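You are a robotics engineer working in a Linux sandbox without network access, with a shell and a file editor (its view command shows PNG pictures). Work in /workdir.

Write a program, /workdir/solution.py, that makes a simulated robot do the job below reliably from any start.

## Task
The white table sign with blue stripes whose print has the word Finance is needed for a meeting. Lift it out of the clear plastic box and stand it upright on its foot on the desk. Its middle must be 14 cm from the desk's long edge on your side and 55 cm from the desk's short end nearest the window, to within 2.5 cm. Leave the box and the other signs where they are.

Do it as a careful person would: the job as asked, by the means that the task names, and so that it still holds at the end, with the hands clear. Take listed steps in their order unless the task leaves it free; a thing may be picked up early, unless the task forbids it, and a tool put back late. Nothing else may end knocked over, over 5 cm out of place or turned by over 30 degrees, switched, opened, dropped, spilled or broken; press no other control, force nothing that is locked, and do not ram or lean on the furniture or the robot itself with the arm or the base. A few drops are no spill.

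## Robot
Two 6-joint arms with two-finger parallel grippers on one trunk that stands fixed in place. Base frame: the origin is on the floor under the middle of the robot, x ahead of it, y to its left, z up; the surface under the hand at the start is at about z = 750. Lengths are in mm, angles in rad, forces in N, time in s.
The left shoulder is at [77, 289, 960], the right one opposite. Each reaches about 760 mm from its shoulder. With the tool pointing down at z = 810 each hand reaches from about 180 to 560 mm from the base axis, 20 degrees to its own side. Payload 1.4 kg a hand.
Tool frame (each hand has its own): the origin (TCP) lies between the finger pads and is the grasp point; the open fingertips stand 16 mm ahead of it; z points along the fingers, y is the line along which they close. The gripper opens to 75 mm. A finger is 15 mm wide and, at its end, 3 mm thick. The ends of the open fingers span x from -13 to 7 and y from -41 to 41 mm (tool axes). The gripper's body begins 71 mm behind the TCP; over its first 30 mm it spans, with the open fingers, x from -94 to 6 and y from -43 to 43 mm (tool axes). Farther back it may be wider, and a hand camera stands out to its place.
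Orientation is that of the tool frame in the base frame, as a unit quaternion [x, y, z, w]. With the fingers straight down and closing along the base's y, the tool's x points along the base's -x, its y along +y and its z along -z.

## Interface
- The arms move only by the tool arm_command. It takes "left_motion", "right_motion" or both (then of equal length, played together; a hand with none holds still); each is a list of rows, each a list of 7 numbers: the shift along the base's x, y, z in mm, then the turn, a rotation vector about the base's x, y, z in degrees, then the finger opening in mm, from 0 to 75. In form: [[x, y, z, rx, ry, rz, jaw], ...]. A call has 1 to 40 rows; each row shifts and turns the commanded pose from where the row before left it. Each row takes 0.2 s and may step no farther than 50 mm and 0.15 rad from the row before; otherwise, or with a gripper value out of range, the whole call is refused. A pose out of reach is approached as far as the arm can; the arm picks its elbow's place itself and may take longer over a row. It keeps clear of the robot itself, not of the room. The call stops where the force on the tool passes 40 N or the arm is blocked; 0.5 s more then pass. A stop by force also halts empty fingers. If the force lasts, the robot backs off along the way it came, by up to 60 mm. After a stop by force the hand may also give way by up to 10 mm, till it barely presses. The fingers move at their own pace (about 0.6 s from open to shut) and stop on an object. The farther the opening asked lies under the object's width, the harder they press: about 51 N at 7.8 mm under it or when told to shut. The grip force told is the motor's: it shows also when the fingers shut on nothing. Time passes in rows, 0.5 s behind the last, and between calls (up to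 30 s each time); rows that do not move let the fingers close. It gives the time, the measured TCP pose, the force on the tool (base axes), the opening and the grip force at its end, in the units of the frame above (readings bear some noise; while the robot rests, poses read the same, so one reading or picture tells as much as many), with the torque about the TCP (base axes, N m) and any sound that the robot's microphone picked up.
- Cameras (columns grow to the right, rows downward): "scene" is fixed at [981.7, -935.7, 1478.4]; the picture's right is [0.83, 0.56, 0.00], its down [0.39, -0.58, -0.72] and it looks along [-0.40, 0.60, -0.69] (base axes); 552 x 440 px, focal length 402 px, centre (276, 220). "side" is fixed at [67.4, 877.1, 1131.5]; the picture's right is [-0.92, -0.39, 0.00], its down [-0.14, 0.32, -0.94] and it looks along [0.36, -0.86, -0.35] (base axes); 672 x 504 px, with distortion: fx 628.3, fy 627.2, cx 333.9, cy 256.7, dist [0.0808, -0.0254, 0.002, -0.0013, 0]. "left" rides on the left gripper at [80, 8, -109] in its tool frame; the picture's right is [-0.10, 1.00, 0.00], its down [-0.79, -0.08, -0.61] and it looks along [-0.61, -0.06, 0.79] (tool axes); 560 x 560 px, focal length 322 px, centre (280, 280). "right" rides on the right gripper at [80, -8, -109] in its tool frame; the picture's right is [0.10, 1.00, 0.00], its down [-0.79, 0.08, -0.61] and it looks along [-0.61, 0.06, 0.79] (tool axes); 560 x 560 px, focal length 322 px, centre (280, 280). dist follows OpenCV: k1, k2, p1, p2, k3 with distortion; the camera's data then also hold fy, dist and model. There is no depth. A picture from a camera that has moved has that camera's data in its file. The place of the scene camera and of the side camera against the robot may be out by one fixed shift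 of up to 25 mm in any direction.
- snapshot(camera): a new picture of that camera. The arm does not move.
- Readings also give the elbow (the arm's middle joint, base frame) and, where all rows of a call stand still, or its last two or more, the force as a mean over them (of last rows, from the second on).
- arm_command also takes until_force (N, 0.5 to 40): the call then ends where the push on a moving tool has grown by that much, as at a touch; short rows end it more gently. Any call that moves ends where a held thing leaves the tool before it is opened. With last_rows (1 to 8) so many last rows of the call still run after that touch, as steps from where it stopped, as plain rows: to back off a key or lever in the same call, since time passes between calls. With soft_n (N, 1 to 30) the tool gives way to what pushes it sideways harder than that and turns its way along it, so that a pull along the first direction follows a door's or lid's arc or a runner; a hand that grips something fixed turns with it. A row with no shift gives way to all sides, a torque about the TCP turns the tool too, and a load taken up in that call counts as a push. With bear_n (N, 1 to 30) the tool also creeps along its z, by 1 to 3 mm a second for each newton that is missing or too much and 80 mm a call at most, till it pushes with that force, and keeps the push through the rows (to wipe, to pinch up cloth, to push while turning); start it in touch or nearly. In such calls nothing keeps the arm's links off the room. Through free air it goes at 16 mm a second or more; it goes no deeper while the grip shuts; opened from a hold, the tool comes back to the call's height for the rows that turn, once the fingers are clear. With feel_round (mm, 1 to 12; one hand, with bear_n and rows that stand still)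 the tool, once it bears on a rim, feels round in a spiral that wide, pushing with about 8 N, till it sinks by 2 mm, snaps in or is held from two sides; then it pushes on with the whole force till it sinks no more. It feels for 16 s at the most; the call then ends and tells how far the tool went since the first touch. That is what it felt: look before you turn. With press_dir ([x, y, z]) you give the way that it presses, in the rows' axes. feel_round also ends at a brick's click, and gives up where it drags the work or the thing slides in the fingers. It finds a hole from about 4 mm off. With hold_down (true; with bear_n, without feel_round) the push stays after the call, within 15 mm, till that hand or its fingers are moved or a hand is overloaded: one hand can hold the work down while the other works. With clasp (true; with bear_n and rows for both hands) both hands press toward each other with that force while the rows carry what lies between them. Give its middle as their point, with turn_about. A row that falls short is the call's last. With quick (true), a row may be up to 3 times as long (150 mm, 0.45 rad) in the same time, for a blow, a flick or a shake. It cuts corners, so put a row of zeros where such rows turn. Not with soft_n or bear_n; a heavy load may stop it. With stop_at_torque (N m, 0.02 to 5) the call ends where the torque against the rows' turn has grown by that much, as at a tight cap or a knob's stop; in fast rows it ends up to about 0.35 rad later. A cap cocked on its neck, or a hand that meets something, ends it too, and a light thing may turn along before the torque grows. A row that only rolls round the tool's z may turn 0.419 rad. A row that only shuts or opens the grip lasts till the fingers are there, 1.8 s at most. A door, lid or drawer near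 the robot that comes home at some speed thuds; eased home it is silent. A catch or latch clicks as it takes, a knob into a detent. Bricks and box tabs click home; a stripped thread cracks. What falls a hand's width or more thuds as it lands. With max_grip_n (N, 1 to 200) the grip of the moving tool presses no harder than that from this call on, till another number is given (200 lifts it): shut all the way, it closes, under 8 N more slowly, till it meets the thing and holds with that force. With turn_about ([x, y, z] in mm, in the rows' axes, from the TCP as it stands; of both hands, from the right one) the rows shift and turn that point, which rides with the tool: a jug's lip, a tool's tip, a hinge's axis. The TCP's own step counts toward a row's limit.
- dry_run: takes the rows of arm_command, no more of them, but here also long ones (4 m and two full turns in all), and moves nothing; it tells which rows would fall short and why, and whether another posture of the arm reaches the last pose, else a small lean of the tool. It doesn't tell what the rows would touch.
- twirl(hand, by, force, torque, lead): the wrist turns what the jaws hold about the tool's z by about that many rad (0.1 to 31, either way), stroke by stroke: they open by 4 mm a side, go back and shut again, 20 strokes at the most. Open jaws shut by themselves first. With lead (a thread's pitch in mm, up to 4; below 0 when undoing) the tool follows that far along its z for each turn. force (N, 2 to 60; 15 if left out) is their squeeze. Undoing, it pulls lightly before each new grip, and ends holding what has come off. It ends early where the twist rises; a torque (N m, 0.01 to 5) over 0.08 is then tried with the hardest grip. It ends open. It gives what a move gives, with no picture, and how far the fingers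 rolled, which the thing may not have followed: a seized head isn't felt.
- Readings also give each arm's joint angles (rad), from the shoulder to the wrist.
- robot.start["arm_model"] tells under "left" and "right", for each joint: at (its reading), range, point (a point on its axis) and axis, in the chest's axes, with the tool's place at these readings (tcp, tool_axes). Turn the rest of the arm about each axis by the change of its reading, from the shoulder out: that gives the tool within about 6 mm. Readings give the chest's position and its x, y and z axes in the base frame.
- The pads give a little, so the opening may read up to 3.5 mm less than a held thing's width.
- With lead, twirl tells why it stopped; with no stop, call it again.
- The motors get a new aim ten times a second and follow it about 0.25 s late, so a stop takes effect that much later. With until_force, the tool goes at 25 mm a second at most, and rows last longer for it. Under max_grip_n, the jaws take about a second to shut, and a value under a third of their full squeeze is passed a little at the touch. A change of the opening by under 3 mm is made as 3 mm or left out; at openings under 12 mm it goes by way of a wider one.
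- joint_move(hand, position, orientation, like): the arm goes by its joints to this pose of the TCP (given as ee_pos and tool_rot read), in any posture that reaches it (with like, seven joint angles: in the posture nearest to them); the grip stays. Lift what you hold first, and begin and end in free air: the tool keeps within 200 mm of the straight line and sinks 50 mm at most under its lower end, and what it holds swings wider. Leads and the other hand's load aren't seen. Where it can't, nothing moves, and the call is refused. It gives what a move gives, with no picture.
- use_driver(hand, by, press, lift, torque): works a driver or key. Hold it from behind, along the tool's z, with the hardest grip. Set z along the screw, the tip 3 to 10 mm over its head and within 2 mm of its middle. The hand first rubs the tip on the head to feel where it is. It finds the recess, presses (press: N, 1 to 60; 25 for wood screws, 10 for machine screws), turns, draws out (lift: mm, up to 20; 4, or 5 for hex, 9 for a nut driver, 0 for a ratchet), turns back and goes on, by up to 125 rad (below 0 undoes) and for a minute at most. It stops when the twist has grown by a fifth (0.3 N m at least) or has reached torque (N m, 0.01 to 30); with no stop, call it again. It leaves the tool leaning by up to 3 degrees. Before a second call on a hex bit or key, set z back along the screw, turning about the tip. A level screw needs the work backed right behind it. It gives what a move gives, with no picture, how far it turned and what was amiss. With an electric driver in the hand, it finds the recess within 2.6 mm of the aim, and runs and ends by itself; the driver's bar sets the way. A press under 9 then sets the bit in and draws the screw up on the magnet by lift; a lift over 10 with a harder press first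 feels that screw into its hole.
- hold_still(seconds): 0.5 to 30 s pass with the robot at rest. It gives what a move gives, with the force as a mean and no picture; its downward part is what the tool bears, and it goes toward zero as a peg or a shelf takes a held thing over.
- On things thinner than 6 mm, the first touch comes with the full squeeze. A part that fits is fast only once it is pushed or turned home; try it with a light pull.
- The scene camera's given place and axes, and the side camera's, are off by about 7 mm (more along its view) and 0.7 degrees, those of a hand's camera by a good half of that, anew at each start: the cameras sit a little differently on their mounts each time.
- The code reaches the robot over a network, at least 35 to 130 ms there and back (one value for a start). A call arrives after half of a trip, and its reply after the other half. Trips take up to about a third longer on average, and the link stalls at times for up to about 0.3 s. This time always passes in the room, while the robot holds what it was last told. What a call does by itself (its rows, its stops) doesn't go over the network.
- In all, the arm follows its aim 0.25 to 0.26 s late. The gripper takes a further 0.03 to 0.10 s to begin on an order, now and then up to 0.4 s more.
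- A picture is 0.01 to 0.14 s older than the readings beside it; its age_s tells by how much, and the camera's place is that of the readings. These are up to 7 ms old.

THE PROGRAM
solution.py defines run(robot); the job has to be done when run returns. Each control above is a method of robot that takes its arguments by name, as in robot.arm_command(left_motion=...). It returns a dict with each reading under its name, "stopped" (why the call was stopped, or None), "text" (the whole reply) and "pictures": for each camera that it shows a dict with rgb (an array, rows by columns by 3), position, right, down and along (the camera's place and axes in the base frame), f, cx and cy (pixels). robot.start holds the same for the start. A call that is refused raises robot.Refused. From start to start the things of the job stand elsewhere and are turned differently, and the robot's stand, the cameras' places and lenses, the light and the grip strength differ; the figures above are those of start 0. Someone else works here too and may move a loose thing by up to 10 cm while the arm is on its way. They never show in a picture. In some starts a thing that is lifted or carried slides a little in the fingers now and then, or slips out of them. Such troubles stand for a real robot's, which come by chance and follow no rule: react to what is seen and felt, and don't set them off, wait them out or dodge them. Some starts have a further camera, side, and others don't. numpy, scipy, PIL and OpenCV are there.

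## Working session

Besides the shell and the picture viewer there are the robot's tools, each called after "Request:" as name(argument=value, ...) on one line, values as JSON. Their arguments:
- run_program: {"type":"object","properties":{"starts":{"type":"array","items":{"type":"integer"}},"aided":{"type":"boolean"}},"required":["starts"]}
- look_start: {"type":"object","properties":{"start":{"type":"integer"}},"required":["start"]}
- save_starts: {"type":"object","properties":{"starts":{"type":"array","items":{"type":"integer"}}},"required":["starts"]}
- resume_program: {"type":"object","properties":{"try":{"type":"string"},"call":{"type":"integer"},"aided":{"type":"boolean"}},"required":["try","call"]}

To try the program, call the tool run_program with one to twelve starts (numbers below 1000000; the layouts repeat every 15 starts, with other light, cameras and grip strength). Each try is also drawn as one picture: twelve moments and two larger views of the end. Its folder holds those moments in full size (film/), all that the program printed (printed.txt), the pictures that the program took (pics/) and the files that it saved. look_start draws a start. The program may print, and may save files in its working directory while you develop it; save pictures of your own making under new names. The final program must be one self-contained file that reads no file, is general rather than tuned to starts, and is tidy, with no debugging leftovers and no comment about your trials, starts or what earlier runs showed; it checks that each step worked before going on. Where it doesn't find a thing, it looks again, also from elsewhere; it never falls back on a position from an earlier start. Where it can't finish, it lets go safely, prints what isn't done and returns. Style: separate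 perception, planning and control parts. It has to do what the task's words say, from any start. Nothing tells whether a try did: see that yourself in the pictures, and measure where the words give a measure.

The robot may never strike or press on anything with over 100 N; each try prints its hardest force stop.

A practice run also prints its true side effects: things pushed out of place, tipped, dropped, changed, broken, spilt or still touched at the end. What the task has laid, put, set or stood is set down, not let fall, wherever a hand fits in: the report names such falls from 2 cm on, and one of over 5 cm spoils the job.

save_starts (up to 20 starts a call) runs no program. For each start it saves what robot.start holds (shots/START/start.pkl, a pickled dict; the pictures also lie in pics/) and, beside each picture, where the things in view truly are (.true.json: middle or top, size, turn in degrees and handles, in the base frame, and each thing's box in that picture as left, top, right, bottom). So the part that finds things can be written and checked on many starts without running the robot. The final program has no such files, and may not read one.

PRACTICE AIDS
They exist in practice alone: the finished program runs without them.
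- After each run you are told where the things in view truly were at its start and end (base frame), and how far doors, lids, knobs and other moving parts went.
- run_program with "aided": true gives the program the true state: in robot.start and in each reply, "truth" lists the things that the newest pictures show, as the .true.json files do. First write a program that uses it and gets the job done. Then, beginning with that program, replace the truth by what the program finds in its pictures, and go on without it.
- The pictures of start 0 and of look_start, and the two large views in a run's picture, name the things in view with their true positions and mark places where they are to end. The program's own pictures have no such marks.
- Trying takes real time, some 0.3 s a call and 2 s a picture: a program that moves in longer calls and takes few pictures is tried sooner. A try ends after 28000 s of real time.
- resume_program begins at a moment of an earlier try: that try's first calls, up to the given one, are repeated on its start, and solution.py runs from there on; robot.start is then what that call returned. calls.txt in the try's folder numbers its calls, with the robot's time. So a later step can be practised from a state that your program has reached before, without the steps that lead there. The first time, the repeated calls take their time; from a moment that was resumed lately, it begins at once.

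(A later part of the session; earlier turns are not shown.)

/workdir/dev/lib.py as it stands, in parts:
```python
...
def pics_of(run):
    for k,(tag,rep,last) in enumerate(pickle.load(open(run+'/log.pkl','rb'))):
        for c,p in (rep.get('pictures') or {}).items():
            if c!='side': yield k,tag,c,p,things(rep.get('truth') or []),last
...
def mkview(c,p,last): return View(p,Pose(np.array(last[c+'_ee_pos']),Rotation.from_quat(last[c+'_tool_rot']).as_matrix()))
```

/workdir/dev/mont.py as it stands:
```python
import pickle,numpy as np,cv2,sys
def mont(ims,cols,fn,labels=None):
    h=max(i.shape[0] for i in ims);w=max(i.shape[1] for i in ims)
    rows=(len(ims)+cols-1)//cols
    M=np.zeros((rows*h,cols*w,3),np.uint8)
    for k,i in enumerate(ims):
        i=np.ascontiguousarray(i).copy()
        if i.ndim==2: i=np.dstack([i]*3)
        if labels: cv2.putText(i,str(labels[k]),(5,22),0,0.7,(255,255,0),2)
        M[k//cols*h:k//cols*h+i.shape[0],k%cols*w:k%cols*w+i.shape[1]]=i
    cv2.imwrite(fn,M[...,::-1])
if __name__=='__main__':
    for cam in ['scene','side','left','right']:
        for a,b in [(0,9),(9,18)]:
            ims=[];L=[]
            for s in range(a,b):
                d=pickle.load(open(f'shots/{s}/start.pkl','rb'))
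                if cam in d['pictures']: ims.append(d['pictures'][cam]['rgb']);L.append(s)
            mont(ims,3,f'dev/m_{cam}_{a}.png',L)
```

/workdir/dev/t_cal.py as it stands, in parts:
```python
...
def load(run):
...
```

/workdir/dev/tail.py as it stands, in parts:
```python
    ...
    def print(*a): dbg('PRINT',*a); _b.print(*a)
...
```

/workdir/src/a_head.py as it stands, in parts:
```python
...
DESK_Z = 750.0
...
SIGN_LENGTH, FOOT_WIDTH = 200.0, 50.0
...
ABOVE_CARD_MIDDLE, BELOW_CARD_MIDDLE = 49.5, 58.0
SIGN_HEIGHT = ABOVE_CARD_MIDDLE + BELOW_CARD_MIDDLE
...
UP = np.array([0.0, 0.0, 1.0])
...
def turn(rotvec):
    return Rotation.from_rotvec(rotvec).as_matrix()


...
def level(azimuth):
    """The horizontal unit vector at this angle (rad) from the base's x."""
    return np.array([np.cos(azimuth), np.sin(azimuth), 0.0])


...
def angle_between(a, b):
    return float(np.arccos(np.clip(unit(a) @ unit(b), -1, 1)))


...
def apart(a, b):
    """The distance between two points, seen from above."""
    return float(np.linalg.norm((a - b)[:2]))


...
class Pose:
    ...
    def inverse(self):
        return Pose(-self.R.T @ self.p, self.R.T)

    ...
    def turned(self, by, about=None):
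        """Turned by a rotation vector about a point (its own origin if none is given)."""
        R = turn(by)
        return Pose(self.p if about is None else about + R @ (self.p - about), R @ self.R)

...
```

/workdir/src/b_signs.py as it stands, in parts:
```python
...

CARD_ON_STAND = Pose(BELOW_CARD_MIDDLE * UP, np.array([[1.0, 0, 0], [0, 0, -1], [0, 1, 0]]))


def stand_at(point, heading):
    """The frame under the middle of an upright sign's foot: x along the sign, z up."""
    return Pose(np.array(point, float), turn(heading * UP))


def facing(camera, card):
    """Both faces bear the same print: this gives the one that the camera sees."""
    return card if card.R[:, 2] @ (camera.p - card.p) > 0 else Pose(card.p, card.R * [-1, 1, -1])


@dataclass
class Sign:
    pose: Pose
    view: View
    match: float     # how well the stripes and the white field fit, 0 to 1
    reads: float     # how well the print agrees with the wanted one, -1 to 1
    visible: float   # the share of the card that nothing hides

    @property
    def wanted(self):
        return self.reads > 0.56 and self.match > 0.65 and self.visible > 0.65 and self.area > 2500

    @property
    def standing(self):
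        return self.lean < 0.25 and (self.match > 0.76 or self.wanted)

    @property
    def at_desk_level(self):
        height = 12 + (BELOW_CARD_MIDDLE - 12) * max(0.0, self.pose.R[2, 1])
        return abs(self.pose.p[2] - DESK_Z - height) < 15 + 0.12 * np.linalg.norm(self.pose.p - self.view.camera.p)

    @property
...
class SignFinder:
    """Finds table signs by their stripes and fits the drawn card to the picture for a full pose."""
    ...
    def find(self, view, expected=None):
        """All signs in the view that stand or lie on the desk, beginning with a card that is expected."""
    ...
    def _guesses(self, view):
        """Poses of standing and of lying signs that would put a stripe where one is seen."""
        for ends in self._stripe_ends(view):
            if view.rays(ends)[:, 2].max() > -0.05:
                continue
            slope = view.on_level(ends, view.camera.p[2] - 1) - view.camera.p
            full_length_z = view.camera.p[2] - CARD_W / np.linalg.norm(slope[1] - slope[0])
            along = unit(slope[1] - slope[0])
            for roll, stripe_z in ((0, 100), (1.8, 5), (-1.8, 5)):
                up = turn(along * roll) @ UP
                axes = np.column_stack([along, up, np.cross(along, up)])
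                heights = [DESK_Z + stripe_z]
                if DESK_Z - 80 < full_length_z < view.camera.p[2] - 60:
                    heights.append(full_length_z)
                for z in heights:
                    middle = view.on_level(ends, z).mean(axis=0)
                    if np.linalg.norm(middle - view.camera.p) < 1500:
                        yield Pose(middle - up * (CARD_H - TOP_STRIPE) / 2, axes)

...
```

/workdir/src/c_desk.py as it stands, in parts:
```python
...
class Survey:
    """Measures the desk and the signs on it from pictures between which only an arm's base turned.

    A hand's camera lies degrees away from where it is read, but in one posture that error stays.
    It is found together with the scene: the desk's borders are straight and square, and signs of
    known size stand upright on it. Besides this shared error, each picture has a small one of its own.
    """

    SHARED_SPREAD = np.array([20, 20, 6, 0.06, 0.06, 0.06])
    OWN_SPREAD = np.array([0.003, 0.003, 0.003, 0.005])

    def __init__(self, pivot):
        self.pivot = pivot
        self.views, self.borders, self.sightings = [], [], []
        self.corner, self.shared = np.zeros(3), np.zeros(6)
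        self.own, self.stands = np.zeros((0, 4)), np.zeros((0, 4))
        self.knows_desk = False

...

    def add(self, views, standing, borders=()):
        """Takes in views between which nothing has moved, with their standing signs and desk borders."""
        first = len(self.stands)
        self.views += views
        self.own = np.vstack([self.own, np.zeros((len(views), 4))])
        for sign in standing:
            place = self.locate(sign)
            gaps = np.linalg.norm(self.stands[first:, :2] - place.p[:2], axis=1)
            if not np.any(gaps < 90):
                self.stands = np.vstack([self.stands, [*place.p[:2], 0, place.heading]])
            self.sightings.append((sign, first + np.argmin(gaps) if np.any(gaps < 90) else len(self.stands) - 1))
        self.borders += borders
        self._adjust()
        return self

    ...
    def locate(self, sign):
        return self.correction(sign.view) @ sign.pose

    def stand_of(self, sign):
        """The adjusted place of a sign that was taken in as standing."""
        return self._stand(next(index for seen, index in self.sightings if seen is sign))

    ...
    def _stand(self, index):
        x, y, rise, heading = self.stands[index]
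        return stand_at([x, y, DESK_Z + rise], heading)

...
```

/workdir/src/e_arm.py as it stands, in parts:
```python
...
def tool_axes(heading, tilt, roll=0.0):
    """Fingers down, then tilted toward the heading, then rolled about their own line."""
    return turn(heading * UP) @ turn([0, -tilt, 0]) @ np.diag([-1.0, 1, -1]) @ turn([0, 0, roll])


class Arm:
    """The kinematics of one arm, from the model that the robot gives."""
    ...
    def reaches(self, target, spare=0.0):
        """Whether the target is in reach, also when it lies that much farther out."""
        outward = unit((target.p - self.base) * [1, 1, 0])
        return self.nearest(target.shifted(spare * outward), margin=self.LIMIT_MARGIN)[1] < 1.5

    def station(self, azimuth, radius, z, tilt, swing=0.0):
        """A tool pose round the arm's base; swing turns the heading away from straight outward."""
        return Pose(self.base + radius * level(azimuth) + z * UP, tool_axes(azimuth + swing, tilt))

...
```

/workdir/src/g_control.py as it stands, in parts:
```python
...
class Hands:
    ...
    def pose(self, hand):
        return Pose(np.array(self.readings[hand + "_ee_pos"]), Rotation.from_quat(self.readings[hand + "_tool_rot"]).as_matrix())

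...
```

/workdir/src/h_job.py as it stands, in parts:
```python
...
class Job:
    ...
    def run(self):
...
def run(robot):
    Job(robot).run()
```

```bash
cd /workdir; cat dev/sum.py; python dev/sum.py 013 | cut -c1-260; python dev/sum.py 014 | cut -c1-260
```

```text
import sys,re,glob,pickle,numpy as np
from scipy.spatial.transform import Rotation
np.set_printoptions(precision=0,suppress=True,linewidth=200)
G=[(390,-200),(340,-200),(390,-150),(340,-150),(440,-250),(390,-200),(340,-250),(390,-150),(390,-200),(340,-150),(340,-250),(340,-200),(390,-150),(390,-250),(440,-250)]
num=lambda s:np.array(list(map(float,re.findall(r'-?\d+\.?\d*',s))))
for run in sorted(sum((glob.glob(f'/workdir/runs/{a}*') for a in sys.argv[1:]),[]),key=lambda r:(r.split('/')[-1][:3],int(r.split('start')[1]))):
    g=np.array(G[int(run.split('start')[1])%15]);L=open(run+'/dbg.txt').read().split('\n');out=[];S=None;z0=None
    for l in L:
        m=re.search(r'\| S \[(.*?)\] y(\S+) t(\S+) foot(\d+)',l)
        if m: S=num(m[1]);tilt=m[3];foot=m[4]
        a=re.search(r' at \[(.*?)\]',l)
        if 'plan_grip' in l: out.append('g'+'/'.join(re.findall(r'-?\d+',l)))
        if m and a and 'take/set_jaw' in l: z0=num(a[1])[2]-S[2]; out.append(f'dz{z0:.0f}')
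        if m and a and re.search(r'(carry|shift)/(straight|travel)',l) and z0 is not None: out.append(f'{num(a[1])[2]-S[2]-z0:.0f}t{tilt}f{int(foot)-750}')
        if m and 'let_go/set_jaw' in l: out.append(f'rel{S[:2]-g}')
        if 'look_at_held' in l and '>>' in l and 'None' in l: out.append('BLIND')
        if 'look_round goal' in l:
            n=num(l.split('goal')[1].split(' h')[0]);out.append(f'| seen{n[3:5]-n[:2]}' if len(out) else '')
        if l.startswith('PRINT Set') or l.startswith('PRINT Not') or 'Traceback' in l: out.append(l[6:60].upper())
    print(run.split('/')[-1],*out)
013_start20  g60/49/25 dz2 5t4f35 -0t1f231 2t1f249 16t8f231 17t7f121 22t7f4 17t1f11 rel[-1. -6.] | seen[-1. -2.]
013_start21  g60/49/25 dz1 34t3f11 31t0f195 31t0f231 42t6f210 43t6f89 39t1f34 38t0f12 rel[ 1. -3.] | seen[3. 6.]
013_start22  g55/55/15 dz-3 4t3f40 0t1f227 1t1f260 0t8f213 8t3f136 5t0f45 6t0f16 rel[ 3. -2.] | seen[ 2. -1.]
013_start23  g60/52/20 dz-6 5t3f42 -4t2f228 11t4f235 -1t3f272 1t3f146 6t1f42 5t0f17 rel[ 4. -4.] | seen[ 3. -0.]
013_start24  g60/58/10 dz-5 42t1f8 42t0f185 44t2f210 33t16f187 44t3f101 45t2f32 45t0f10 rel[0. 2.] | seen[2. 2.]
013_start25  g65/52/25 dz-2 5t3f38 0t1f228 -0t1f261 4t0f254 4t0f138 5t0f46 5t0f17 rel[-4. -3.] | seen[-2.  0.]
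013_start26  g55/52/20 dz1 28t2f18 28t1f201 30t2f217 34t4f218 36t4f103 35t1f30 34t0f12 rel[-1. -1.] | seen[2. 2.]
013_start27  g55/52/20 dz-1 3t3f38 -1t1f220 3t3f246 12t8f234 12t7f125 14t5f21 11t1f1 rel[-3. -5.] | seen[ 1. -2.]
013_start28  g65/49/30 dz3 5t4f36 0t1f226 0t0f261 6t2f245 7t2f135 6t1f50 6t0f17 rel[ 2. -4.] | seen[1. 2.]
013_start29  g65/52/35 dz4 6t4f25 1t1f226 1t1f263 11t3f236 13t3f117 9t1f50 8t1f24 rel[3. 0.] | seen[1. 2.]
013_start30  g65/49/30 dz3 6t4f30 -1t2f229 2t1f251 5t1f255 5t0f141 7t0f34 5t1f25 rel[ 8. -2.] | seen[8. 2.]
013_start33  g60/58/10 dz-6 4t3f41 0t1f225 3t1f253 262t0f0 rel[ 20. -58.] SETBACK: THE SIGN SLIPPED OUT OF THE FINGERS. | seen[ 22. -56.] g-0/58/0 SETBACK: THE SIGN IS NO LONGER WHERE IT WAS SEEN. | seen[ 22. -56.] g-0/58/0 SETBACK: THE SIGN IS NO LONGER WHERE
014_start33  g60/58/10 dz-5 45t1f7 42t3f179 43t2f210 41t15f189 54t4f82 53t1f29 52t1f12 rel[1. 1.] | seen[2. 2.]
014_start101  g55/52/20 dz1 4t3f39 1t1f226 1t1f256 9t6f235 9t4f130 7t0f34 6t1f14 rel[-2. -5.] | seen[-1. -2.]
014_start202  g55/55/15 dz-2 4t3f39 0t1f225 1t2f259 0t9f221 144t0f0 rel[ 9. 16.] SETBACK: THE SIGN SLIPPED OUT OF THE FINGERS. | seen[ 9. 18.] g-0/58/0 dz-6 1t2f12 1t1f33 0t0f31 rel[ 2. -2.] | seen[ 1. -0.]
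014_start303  g60/58/10 dz-6 4t3f42 0t1f225 1t1f257 -1t15f227 9t2f140 7t0f44 7t1f15 rel[4. 7.] | seen[ 2. -1.]
014_start404  g65/52/35 dz3 6t4f25 68t1f159 69t2f191 78t5f165 78t5f52 76t2f36 77t1f6 rel[-10.  -1.] | seen[-2.  2.]
014_start505  g65/52/25 dz-3 27t9f7 108t29f77 108t30f110 109t29f111 51t102f112 rel[49. 80.] SETBACK: THE SIGN SLIPPED OUT OF THE FINGERS. SETBACK: THE SIGN WAS NOT FOUND. SETBACK: THE SIGN WAS NOT FOUND. SETBACK: THE SIGN WAS NOT FOUND. SETBACK: THE SIGN WAS N
014_start606  g60/49/25 dz1 5t3f38 1t1f226 1t0f261 7t2f250 9t2f131 8t1f45 8t1f13 rel[ 0. -5.] | seen[1. 1.]
014_start707  g60/58/10 dz-6 5t3f41 3t3f217 12t9f229 14t5f216 26t15f89 14t2f29 12t1f19 rel[3. 3.] | seen[3. 3.]
014_start808  g65/49/30 dz-1 5t4f38 -0t1f229 1t0f260 5t1f253 6t1f140 7t1f40 6t0f15 rel[ 2. -7.] | seen[ 1. -3.]
014_start909  g60/58/10 dz-7 4t3f43 3t1f222 4t2f251 -7t15f230 4t3f141 4t0f31 2t1f16 rel[ 0. -3.] | seen[1. 1.]
014_start1010  g65/52/25 dz2 6t4f30 0t1f230 1t0f260 10t4f230 8t2f137 8t1f36 7t0f26 rel[-6.  2.] | seen[-1.  6.]
014_start1111  g55/55/15 dz-3 3t3f43 0t1f227 1t1f256 -0t13f217 9t3f129 6t0f45 6t1f16 rel[5. 2.] | seen[6. 7.]
```

```bash
cd /workdir; cat dev/lib.py dev/show.py dev/t_v2.py; ls runs | tail -30; nproc
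```

```text
import glob,pickle,sys,time
sys.path.insert(0,'/workdir/dev')
for _f in sorted(glob.glob('/workdir/src/[a-z]_*.py')): exec(compile(open(_f).read(),_f,'exec'))
from mont import mont
np.set_printoptions(precision=1,suppress=True,linewidth=170)
def things(t): return t['things'] if isinstance(t,dict) else t
def pics_of(run):
    for k,(tag,rep,last) in enumerate(pickle.load(open(run+'/log.pkl','rb'))):
        for c,p in (rep.get('pictures') or {}).items():
            if c!='side': yield k,tag,c,p,things(rep.get('truth') or []),last
def drawsigns(v,S):
    im=(255*(v.rgb/255)**0.75).astype(np.uint8).copy()
    for s in S:
        cv2.polylines(im,[(s.pixels*16).astype(np.int32)],True,(0,255,0) if s.reads>0.45 else (255,0,0),1,cv2.LINE_AA,4)
        cv2.putText(im,f'{s.match:.2f} {s.reads:.2f}',tuple(s.pixels.min(0).clip(12,470).astype(int).tolist()),0,.5,(255,255,0))
    return im
def mkview(c,p,last): return View(p,Pose(np.array(last[c+'_ee_pos']),Rotation.from_quat(last[c+'_tool_rot']).as_matrix()))
import sys,cv2,glob,os
sys.path.insert(0,'/workdir/dev')
from mont import mont
d=sys.argv[1];cols=int(sys.argv[2]);sc=float(sys.argv[3])
ims=[];L=[]
for a in sys.argv[4:]:
    for f in sorted(glob.glob(f'{d}/pics/{a}*.png')):
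        ims.append(cv2.resize(cv2.imread(f)[...,::-1],None,fx=sc,fy=sc,interpolation=cv2.INTER_AREA));L.append(os.path.basename(f)[:-4])
mont(ims,cols,'/workdir/dev/v.png',L)
from lib import *
F=SignFinder();ims=[];Lb=[]
for a in sys.argv[1:]:
    run,kk=a.split(':');kk=list(map(int,kk.split(',')))
    for k,tag,c,p,T,last in pics_of(glob.glob('../runs/'+run)[0]):
        if k not in kk: continue
        v=mkview(c,p,last);S=[s for s in F.find(v) if s.match>.6]
        ims.append(drawsigns(v,S)[:400]);Lb.append(f'{run}:{k}')
        print(k,*[(s.pose.p,round(np.degrees(s.lean)),[round(F._agreement(*l),2) for l in F._compare(v,s.pose,1,.8)[0]]) for s in S])
mont(ims,3,'v.png',Lb)
009_start4
009_start6
009_start9
010_start1
011_start4
012_start4
013_start20
013_start21
013_start22
013_start23
013_start24
013_start25
013_start26
013_start27
013_start28
013_start29
013_start30
013_start33
014_start101
014_start1010
014_start1111
014_start202
014_start303
014_start33
014_start404
014_start505
014_start606
014_start707
014_start808
014_start909
2
```

```bash
cd /workdir/dev; cat > t_low.py <<'E'
from lib import *
st=pickle.load(open('../shots/0/start.pkl','rb'))
arm=Arm(st,'right')
print(arm.limits, arm.points)
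for tilt in (50,55,60,65,70,75):
    for swing in (0,20,40):
        z=750+51*np.cos(np.radians(tilt))
        ok=[r for r in range(300,800,10) if arm.reaches(arm.station(0.2,r,z,0)@Pose(np.zeros(3),tool_axes(0.2,0).T@tool_axes(0.2+np.radians(swing),np.radians(tilt),np.pi/2)))]
        print(tilt,swing,ok[:1],ok[-1:])
for z in (805,1020,1060):
  for roll in (0,90):
    ok=[r for r in range(100,800,10) if arm.reaches(Pose(arm.base+r*level(.2)+z*UP,tool_axes(.2,0,np.radians(roll))))]
    print(z,roll,ok[:1],ok[-1:])
E
python t_low.py; cd ..; grep -h "take/set_jaw\|carry/" runs/01[34]*/dbg.txt | grep -o " w [0-9.]*" | sort | uniq -c; cat shots/0/pics/000_scene.true.json | head -70
```

```text
[[-2.6 -1.5  0.  -1.5  0.  -2.1]
 [ 3.   2.1  3.1  1.5  3.1  2.1]] [[  59.9 -300.1  918.9]
 [  79.8 -298.1  959.8]
 [ 178.5 -288.3 1204.5]
 [ 429.  -263.4 1189.3]
 [ 468.7 -259.5 1115.5]
 [ 429.5 -263.1 1080. ]]
50 0 [300] [720]
50 20 [300] [690]
50 40 [300] [640]
55 0 [310] [730]
55 20 [300] [700]
55 40 [300] [640]
60 0 [360] [740]
60 20 [300] [700]
60 40 [300] [650]
65 0 [410] [740]
65 20 [330] [710]
65 40 [300] [660]
70 0 [460] [750]
70 20 [390] [710]
70 40 [300] [660]
75 0 [500] [750]
75 20 [450] [710]
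75 40 [300] [660]
805 0 [100] [480]
805 90 [100] [520]
1020 0 [170] [280]
1020 90 [210] [320]
1060 0 [] []
1060 90 [] []
     45  w 0.0
      6  w 3.1
      2  w 3.2
     10  w 3.5
     32  w 3.6
     46  w 3.7
     60  w 3.8
     27  w 3.9
      2  w 54.6
      2  w 54.8
      2  w 55.4
{"time_s": 0.0, "things": [{"name": "table sign", "centre": [570.0, 72.0, 808.0], "size": [200.0, 50.0, 108.0], "yaw": 0.0, "tilt": 0, "foot_top_z": [754.0, 861.0], "box": [312, 102, 380, 155]}, {"name": "right desk", "top": [540.0, -130.0, 750.0], "size": [1160.0, 520.0], "yaw": -90.0}, {"name": "right latch of the clear box", "centre": [571.0, -134.0, 860.0], "handles": [[571.0, -132.0, 848.0]], "moves": "turns", "axis": [1.0, 0.01, 0.0], "pivot": [571.0, -128.0, 874.0], "now": 158.0, "shut_open": [0.0, 158.0], "box": [291, 131, 337, 159]}, {"name": "clear storage box", "centre": [569.0, 74.0, 822.0], "size": [413.0, 295.0, 145.0], "yaw": -89.0, "tilt": 0, "foot_top_z": [750.0, 895.0], "box": [275, 66, 419, 181]}, {"name": "left latch of the clear box", "centre": [567.0, 282.0, 860.0], "handles": [[567.0, 280.0, 848.0]], "moves": "turns", "axis": [-1.0, -0.01, 0.0], "pivot": [567.0, 276.0, 874.0], "now": 158.0, "shut_open": [0.0, 158.0], "box": [358, 75, 396, 93]}, {"name": "table sign", "centre": [446.0, -569.0, 804.0], "size": [200.0, 50.0, 108.0], "yaw": 174.0, "tilt": 0, "foot_top_z": [750.0, 857.0], "box": [131, 205, 206, 287]}, {"name": "table sign", "centre": [761.0, -377.0, 804.0], "size": [200.0, 50.0, 108.0], "yaw": -67.0, "tilt": 0, "foot_top_z": [750.0, 857.0], "box": [321, 202, 338, 237]}]}
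```

```bash
cd /workdir; ls runs/014_start505 runs/014_start505/film; python - <<'E'
import json,glob
for s in range(15):
    T={}
    for f in glob.glob(f'shots/{s}/pics/*.true.json'):
        t=json.load(open(f)); t=t['things'] if isinstance(t,dict) else t
        for x in t: T[(x['name'],tuple(round(c) for c in x.get('centre',x.get('top',[0,0]))[:2]))]=x.get('yaw')
    print(s,'; '.join(f'{k[0][:12]} {k[1]} {v}' for k,v in sorted(T.items())))
E
```

```text
runs/014_start505:
calls.txt
dbg.txt
film
film.png
log.pkl
pics
printed.txt
solution.py

runs/014_start505/film:
00_0s.png
01_11s.png
02_28s.png
03_41s.png
04_64s.png
05_77s.png
06_98s.png
07_117s.png
08_143s.png
09_164s.png
10_198s.png
11_210s.png
0 clear storag (569, 74) -89.0; left latch o (567, 282) None; right desk (540, -130) -90.0; right latch  (571, -134) None; table sign (446, -569) 174.0; table sign (570, 72) 0.0; table sign (761, -377) -67.0
1 clear storag (519, 240) -89.0; left latch o (517, 448) None; right desk (490, -130) -90.0; right latch  (521, 32) None; table sign (396, -403) 174.0; table sign (520, 238) 0.0; table sign (600, 650) -76.0
2 clear storag (472, 221) -89.0; left latch o (470, 429) None; right desk (540, -80) -90.0; right latch  (474, 13) None; table sign (349, -421) 174.0; table sign (473, 219) 0.0; table sign (650, 700) -76.0
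3 clear storag (519, 328) -89.0; left latch o (517, 536) None; right desk (490, -80) -90.0; right latch  (521, 120) None; table sign (396, -315) 174.0; table sign (520, 326) 0.0; table sign (600, 700) -76.0
4 clear storag (619, 244) -89.0; left latch o (617, 452) None; right desk (590, -180) -90.0; right latch  (621, 36) None; table sign (496, -399) 174.0; table sign (620, 242) 0.0; table sign (700, 600) -76.0
5 clear storag (569, 132) -89.0; left latch o (567, 340) None; right desk (540, -130) -90.0; right latch  (571, -76) None; table sign (446, -511) 174.0; table sign (570, 130) 0.0
6 clear storag (519, 214) -89.0; left latch o (517, 422) None; right desk (490, -180) -90.0; right latch  (521, 6) None; table sign (396, -429) 174.0; table sign (520, 212) 0.0; table sign (600, 600) -76.0
7 clear storag (521, 221) -89.0; left latch o (519, 429) None; right desk (540, -80) -90.0; right latch  (523, 13) None; table sign (398, -421) 174.0; table sign (522, 219) 0.0; table sign (713, -230) -67.0
8 clear storag (569, 238) -89.0; left latch o (567, 446) None; right desk (540, -130) -90.0; right latch  (571, 30) None; table sign (446, -405) 174.0; table sign (570, 236) 0.0; table sign (650, 650) -76.0
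9 clear storag (519, 340) -89.0; left latch o (517, 548) None; right desk (490, -80) -90.0; right latch  (521, 132) None; table sign (396, -303) 174.0; table sign (520, 338) 0.0
10 clear storag (519, 73) -89.0; left latch o (517, 281) None; right desk (490, -180) -90.0; right latch  (521, -135) None; table sign (396, -570) 174.0; table sign (520, 71) 0.0; table sign (600, 600) -76.0
11 clear storag (519, 95) -89.0; left latch o (517, 303) None; right desk (490, -130) -90.0; right latch  (521, -113) None; table sign (396, -548) 174.0; table sign (520, 93) 0.0; table sign (600, 650) -76.0; table sign (711, -357) -67.0
12 clear storag (569, 185) -89.0; left latch o (567, 393) None; right desk (540, -80) -90.0; right latch  (571, -23) None; table sign (446, -458) 174.0; table sign (570, 183) 0.0; table sign (650, 700) -76.0
13 clear storag (569, 197) -89.0; left latch o (567, 405) None; right desk (540, -180) -90.0; right latch  (571, -11) None; table sign (446, -446) 174.0; table sign (570, 195) 0.0
14 clear storag (619, 217) -89.0; left latch o (617, 425) None; right desk (590, -180) -90.0; right latch  (621, 9) None; table sign (496, -426) 174.0; table sign (620, 215) 0.0; table sign (700, 600) -76.0
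```

```bash
cd /workdir; cp -r src src_v1; python - <<'E'
import re
p='src/b_signs.py'; s=open(p).read()
s=s.replace('''CARD_ON_STAND = Pose(BELOW_CARD_MIDDLE * UP, np.array([[1.0, 0, 0], [0, 0, -1], [0, 1, 0]]))


def stand_at(point, heading):
    """The frame under the middle of an upright sign's foot: x along the sign, z up."""
    return Pose(np.array(point, float), turn(heading * UP))
''','''def stand_at(point, heading):
    """A level frame. A sign's stand is its frame under the middle of the foot: x along the sign, z up its plate."""
    return Pose(np.array(point, float), turn(heading * UP))


def tipped(angle):
    """The stand of a sign that is tipped over an edge of its foot, toward y for an angle above 0."""
    return stand_at([0, 0, 0], 0).turned([-angle, 0, 0], about=np.array([0, np.sign(angle) * FOOT_WIDTH / 2, 0]))


CARD_ON_STAND = Pose(BELOW_CARD_MIDDLE * UP, np.array([[1.0, 0, 0], [0, 0, -1], [0, 1, 0]]))
LYING_ANGLE = np.pi / 2 + np.arctan2(FOOT_WIDTH / 2, SIGN_HEIGHT)
STANDING, LYING = tipped(0), tipped(LYING_ANGLE)
''')
s=s.replace('''    @property
    def at_desk_level(self):''','''    @property
    def lying(self):
        return angle_between(self.pose.R[2], (LYING @ CARD_ON_STAND).R[2]) < 0.25 and self.match > 0.65 and self.reads > 0.45

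    @property
    def at_desk_level(self):''')
s=s.replace("((0, 100), (1.8, 5), (-1.8, 5))","((0, 100), (LYING_ANGLE, 5), (-LYING_ANGLE, 5))")
open(p,'w').write(s)

p='src/c_desk.py'; s=open(p).read()
s=s.replace("self.views, self.borders, self.sightings = [], [], []","self.views, self.borders, self.sightings, self.rests = [], [], [], []")
s=s.replace('''    def add(self, views, standing, borders=()):
        """Takes in views between which nothing has moved, with their standing signs and desk borders."""
        first = len(self.stands)
        self.views += views
        self.own = np.vstack([self.own, np.zeros((len(views), 4))])
        for sign in standing:
            place = self.locate(sign)
            gaps = np.linalg.norm(self.stands[first:, :2] - place.p[:2], axis=1)
            if not np.any(gaps < 90):
                self.stands = np.vstack([self.stands, [*place.p[:2], 0, place.heading]])
            self.sightings.append((sign, first + np.argmin(gaps) if np.any(gaps < 90) else len(self.stands) - 1))
''','''    def add(self, views, signs, borders=()):
        """Takes in views between which nothing has moved, with their standing or lying signs and desk borders."""
        first = len(self.stands)
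        self.views += views
        self.own = np.vstack([self.own, np.zeros((len(views), 4))])
        for sign in signs:
            card, rest = self.locate(sign), LYING if sign.lying else STANDING
            place = card @ (rest @ CARD_ON_STAND).inverse()
            same = [k for k in range(first, len(self.stands)) if self.rests[k] is rest and apart(self.stands[k, :3], place.p) < 90]
            self.sightings.append((sign, same[0] if same else len(self.stands)))
            if not same:
                self.stands = np.vstack([self.stands, [*place.p[:2], 0, place.heading]])
                self.rests.append(rest)
''')
s=s.replace('"""The adjusted place of a sign that was taken in as standing."""','"""The adjusted stand of a sign that was taken in."""')
s=s.replace("return stand_at([x, y, DESK_Z + rise], heading)","return stand_at([x, y, DESK_Z + rise], heading) @ self.rests[index]")
s=s.replace("known size stand upright on it.","known size stand or lie on it.")
open(p,'w').write(s)
E
cd dev; cat > t_ly.py <<'E'
from lib import *
from multiprocessing import Pool
F=SignFinder()
def f(run):
    out=[]
    for k,tag,c,p,T,last in pics_of(run):
        if c=='scene' or 'sweep' not in tag: continue
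        v=mkview(c,p,last)
        for s in F.find(v):
            if angle_between(s.pose.R[2], (LYING @ CARD_ON_STAND).R[2]) < 0.25 and s.match>.6: out.append(f'{run[8:]} {k} {s.pose.p} m{s.match:.2f} r{s.reads:.2f} v{s.visible:.1f} a{s.area:.0f} {s.lying}')
    return out
for o in Pool(2).map(f,sorted(glob.glob('../runs/013*'))+['../runs/014_start505']):
    for l in o: print(l)
E
time OMP_NUM_THREADS=1 python t_ly.py
```

```text
013_start20 51 [ 382.8 -257.2  823.8] m0.62 r0.05 v0.6 a3324 False
013_start23 6 [ 418.6 -405.6  733.2] m0.62 r0.08 v0.9 a1103 False
013_start24 8 [ 692.2 -148.9  749.7] m0.68 r-0.01 v1.0 a2222 False
013_start24 10 [539.8 322.1 851.7] m0.61 r0.07 v0.4 a4479 False
013_start24 12 [ 676.7 -142.5  737.2] m0.71 r0.25 v1.0 a2192 False
013_start24 54 [ 692.  -146.3  750. ] m0.69 r0.02 v1.0 a2217 False
013_start24 58 [ 679.5 -142.6  736. ] m0.71 r0.14 v1.0 a2186 False
013_start26 4 [ 369.5 -474.   875.2] m0.61 r0.29 v0.9 a1571 False
013_start26 10 [ 434.  -677.   750.1] m0.61 r0.06 v1.0 a8062 False
013_start28 7 [674.4 690.1 846. ] m0.78 r0.00 v0.4 a1118 False
013_start28 13 [ 853.9 -208.2  838.9] m0.62 r0.19 v0.5 a5528 False
013_start28 57 [ 848.5 -207.8  841.9] m0.62 r-0.02 v0.5 a5765 False
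013_start29 6 [ 528.7 -731.9  738.2] m0.61 r0.08 v0.8 a706 False
013_start29 12 [ 754.5 -211.9  700.5] m0.64 r-0.06 v1.0 a1612 False
013_start29 58 [ 756.8 -211.9  698.6] m0.65 r-0.26 v1.0 a1638 False
013_start30 11 [ 506.7 -686.6  796. ] m0.71 r0.11 v0.9 a6145 False
013_start30 53 [668.8 676.2 805.6] m0.68 r0.14 v0.6 a978 False
013_start30 57 [ 497.3 -679.2  802.8] m0.71 r-0.06 v0.9 a6218 False
013_start33 6 [ 362.5 -344.5  841.2] m0.68 r-0.02 v1.0 a2125 False
013_start33 36 [ 354.4 -341.1  841.5] m0.63 r0.03 v1.0 a1812 False
013_start33 57 [ 361.8 -332.6  845.1] m0.66 r0.02 v1.0 a2046 False
013_start33 57 [ 385.7 -126.7  781.1] m0.60 r0.08 v1.0 a3524 False
013_start33 78 [ 357.4 -354.9  834.7] m0.62 r-0.10 v1.0 a1833 False
013_start33 99 [ 356.9 -408.5  812.7] m0.65 r-0.04 v1.0 a1795 False
014_start505 41 [492.9 -55.5 760.8] m0.71 r0.07 v1.0 a4461 False
014_start505 43 [630.9 -56.  719.5] m0.71 r-0.04 v1.0 a4279 False
014_start505 49 [ 474.8 -306.2  789.4] m0.75 r0.14 v0.4 a8867 False
014_start505 49 [ 487.2 -212.4  814. ] m0.65 r0.07 v1.0 a5196 False
014_start505 53 [649.1 590.7 846.5] m0.65 r0.06 v0.4 a3589 False
014_start505 61 [ 332.  -526.   753.1] m0.61 r0.14 v1.0 a1448 False
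014_start505 61 [ 375.1 -527.9  717.1] m0.62 r0.13 v0.9 a820 False
014_start505 71 [622.9 -59.7 726.9] m0.71 r-0.06 v1.0 a4337 False
014_start505 77 [ 534.7 -277.5  741.7] m0.70 r0.05 v1.0 a4858 False
014_start505 77 [ 482.6 -317.8  780.9] m0.75 r0.14 v0.4 a8499 False
014_start505 89 [ 378.5 -522.6  723. ] m0.68 r0.06 v0.9 a844 False
014_start505 99 [618.9 -60.2 729.4] m0.71 r-0.03 v1.0 a4404 False
014_start505 105 [ 472.7 -300.6  797.6] m0.72 r0.17 v0.4 a8497 False
014_start505 105 [ 497.1 -220.9  807.5] m0.64 r0.03 v1.0 a4607 False
014_start505 125 [492.9 -54.2 761.2] m0.70 r0.01 v1.0 a4408 False
014_start505 127 [617.9 -61.  730. ] m0.71 r0.03 v1.0 a4388 False
014_start505 133 [ 490.8 -214.7  812.1] m0.65 r0.12 v1.0 a5048 False
014_start505 133 [ 484.1 -303.6  798.9] m0.72 r0.22 v0.4 a7292 False
014_start505 137 [650.  590.9 845.7] m0.64 r0.19 v0.4 a3555 False
014_start505 145 [ 323.8 -405.2  822.9] m0.67 r0.04 v1.0 a2026 False
014_start505 145 [ 370.5 -462.3  755.5] m0.67 r0.06 v0.9 a893 False
real	1m4.535s
user	1m42.035s
sys	0m0.712s
```

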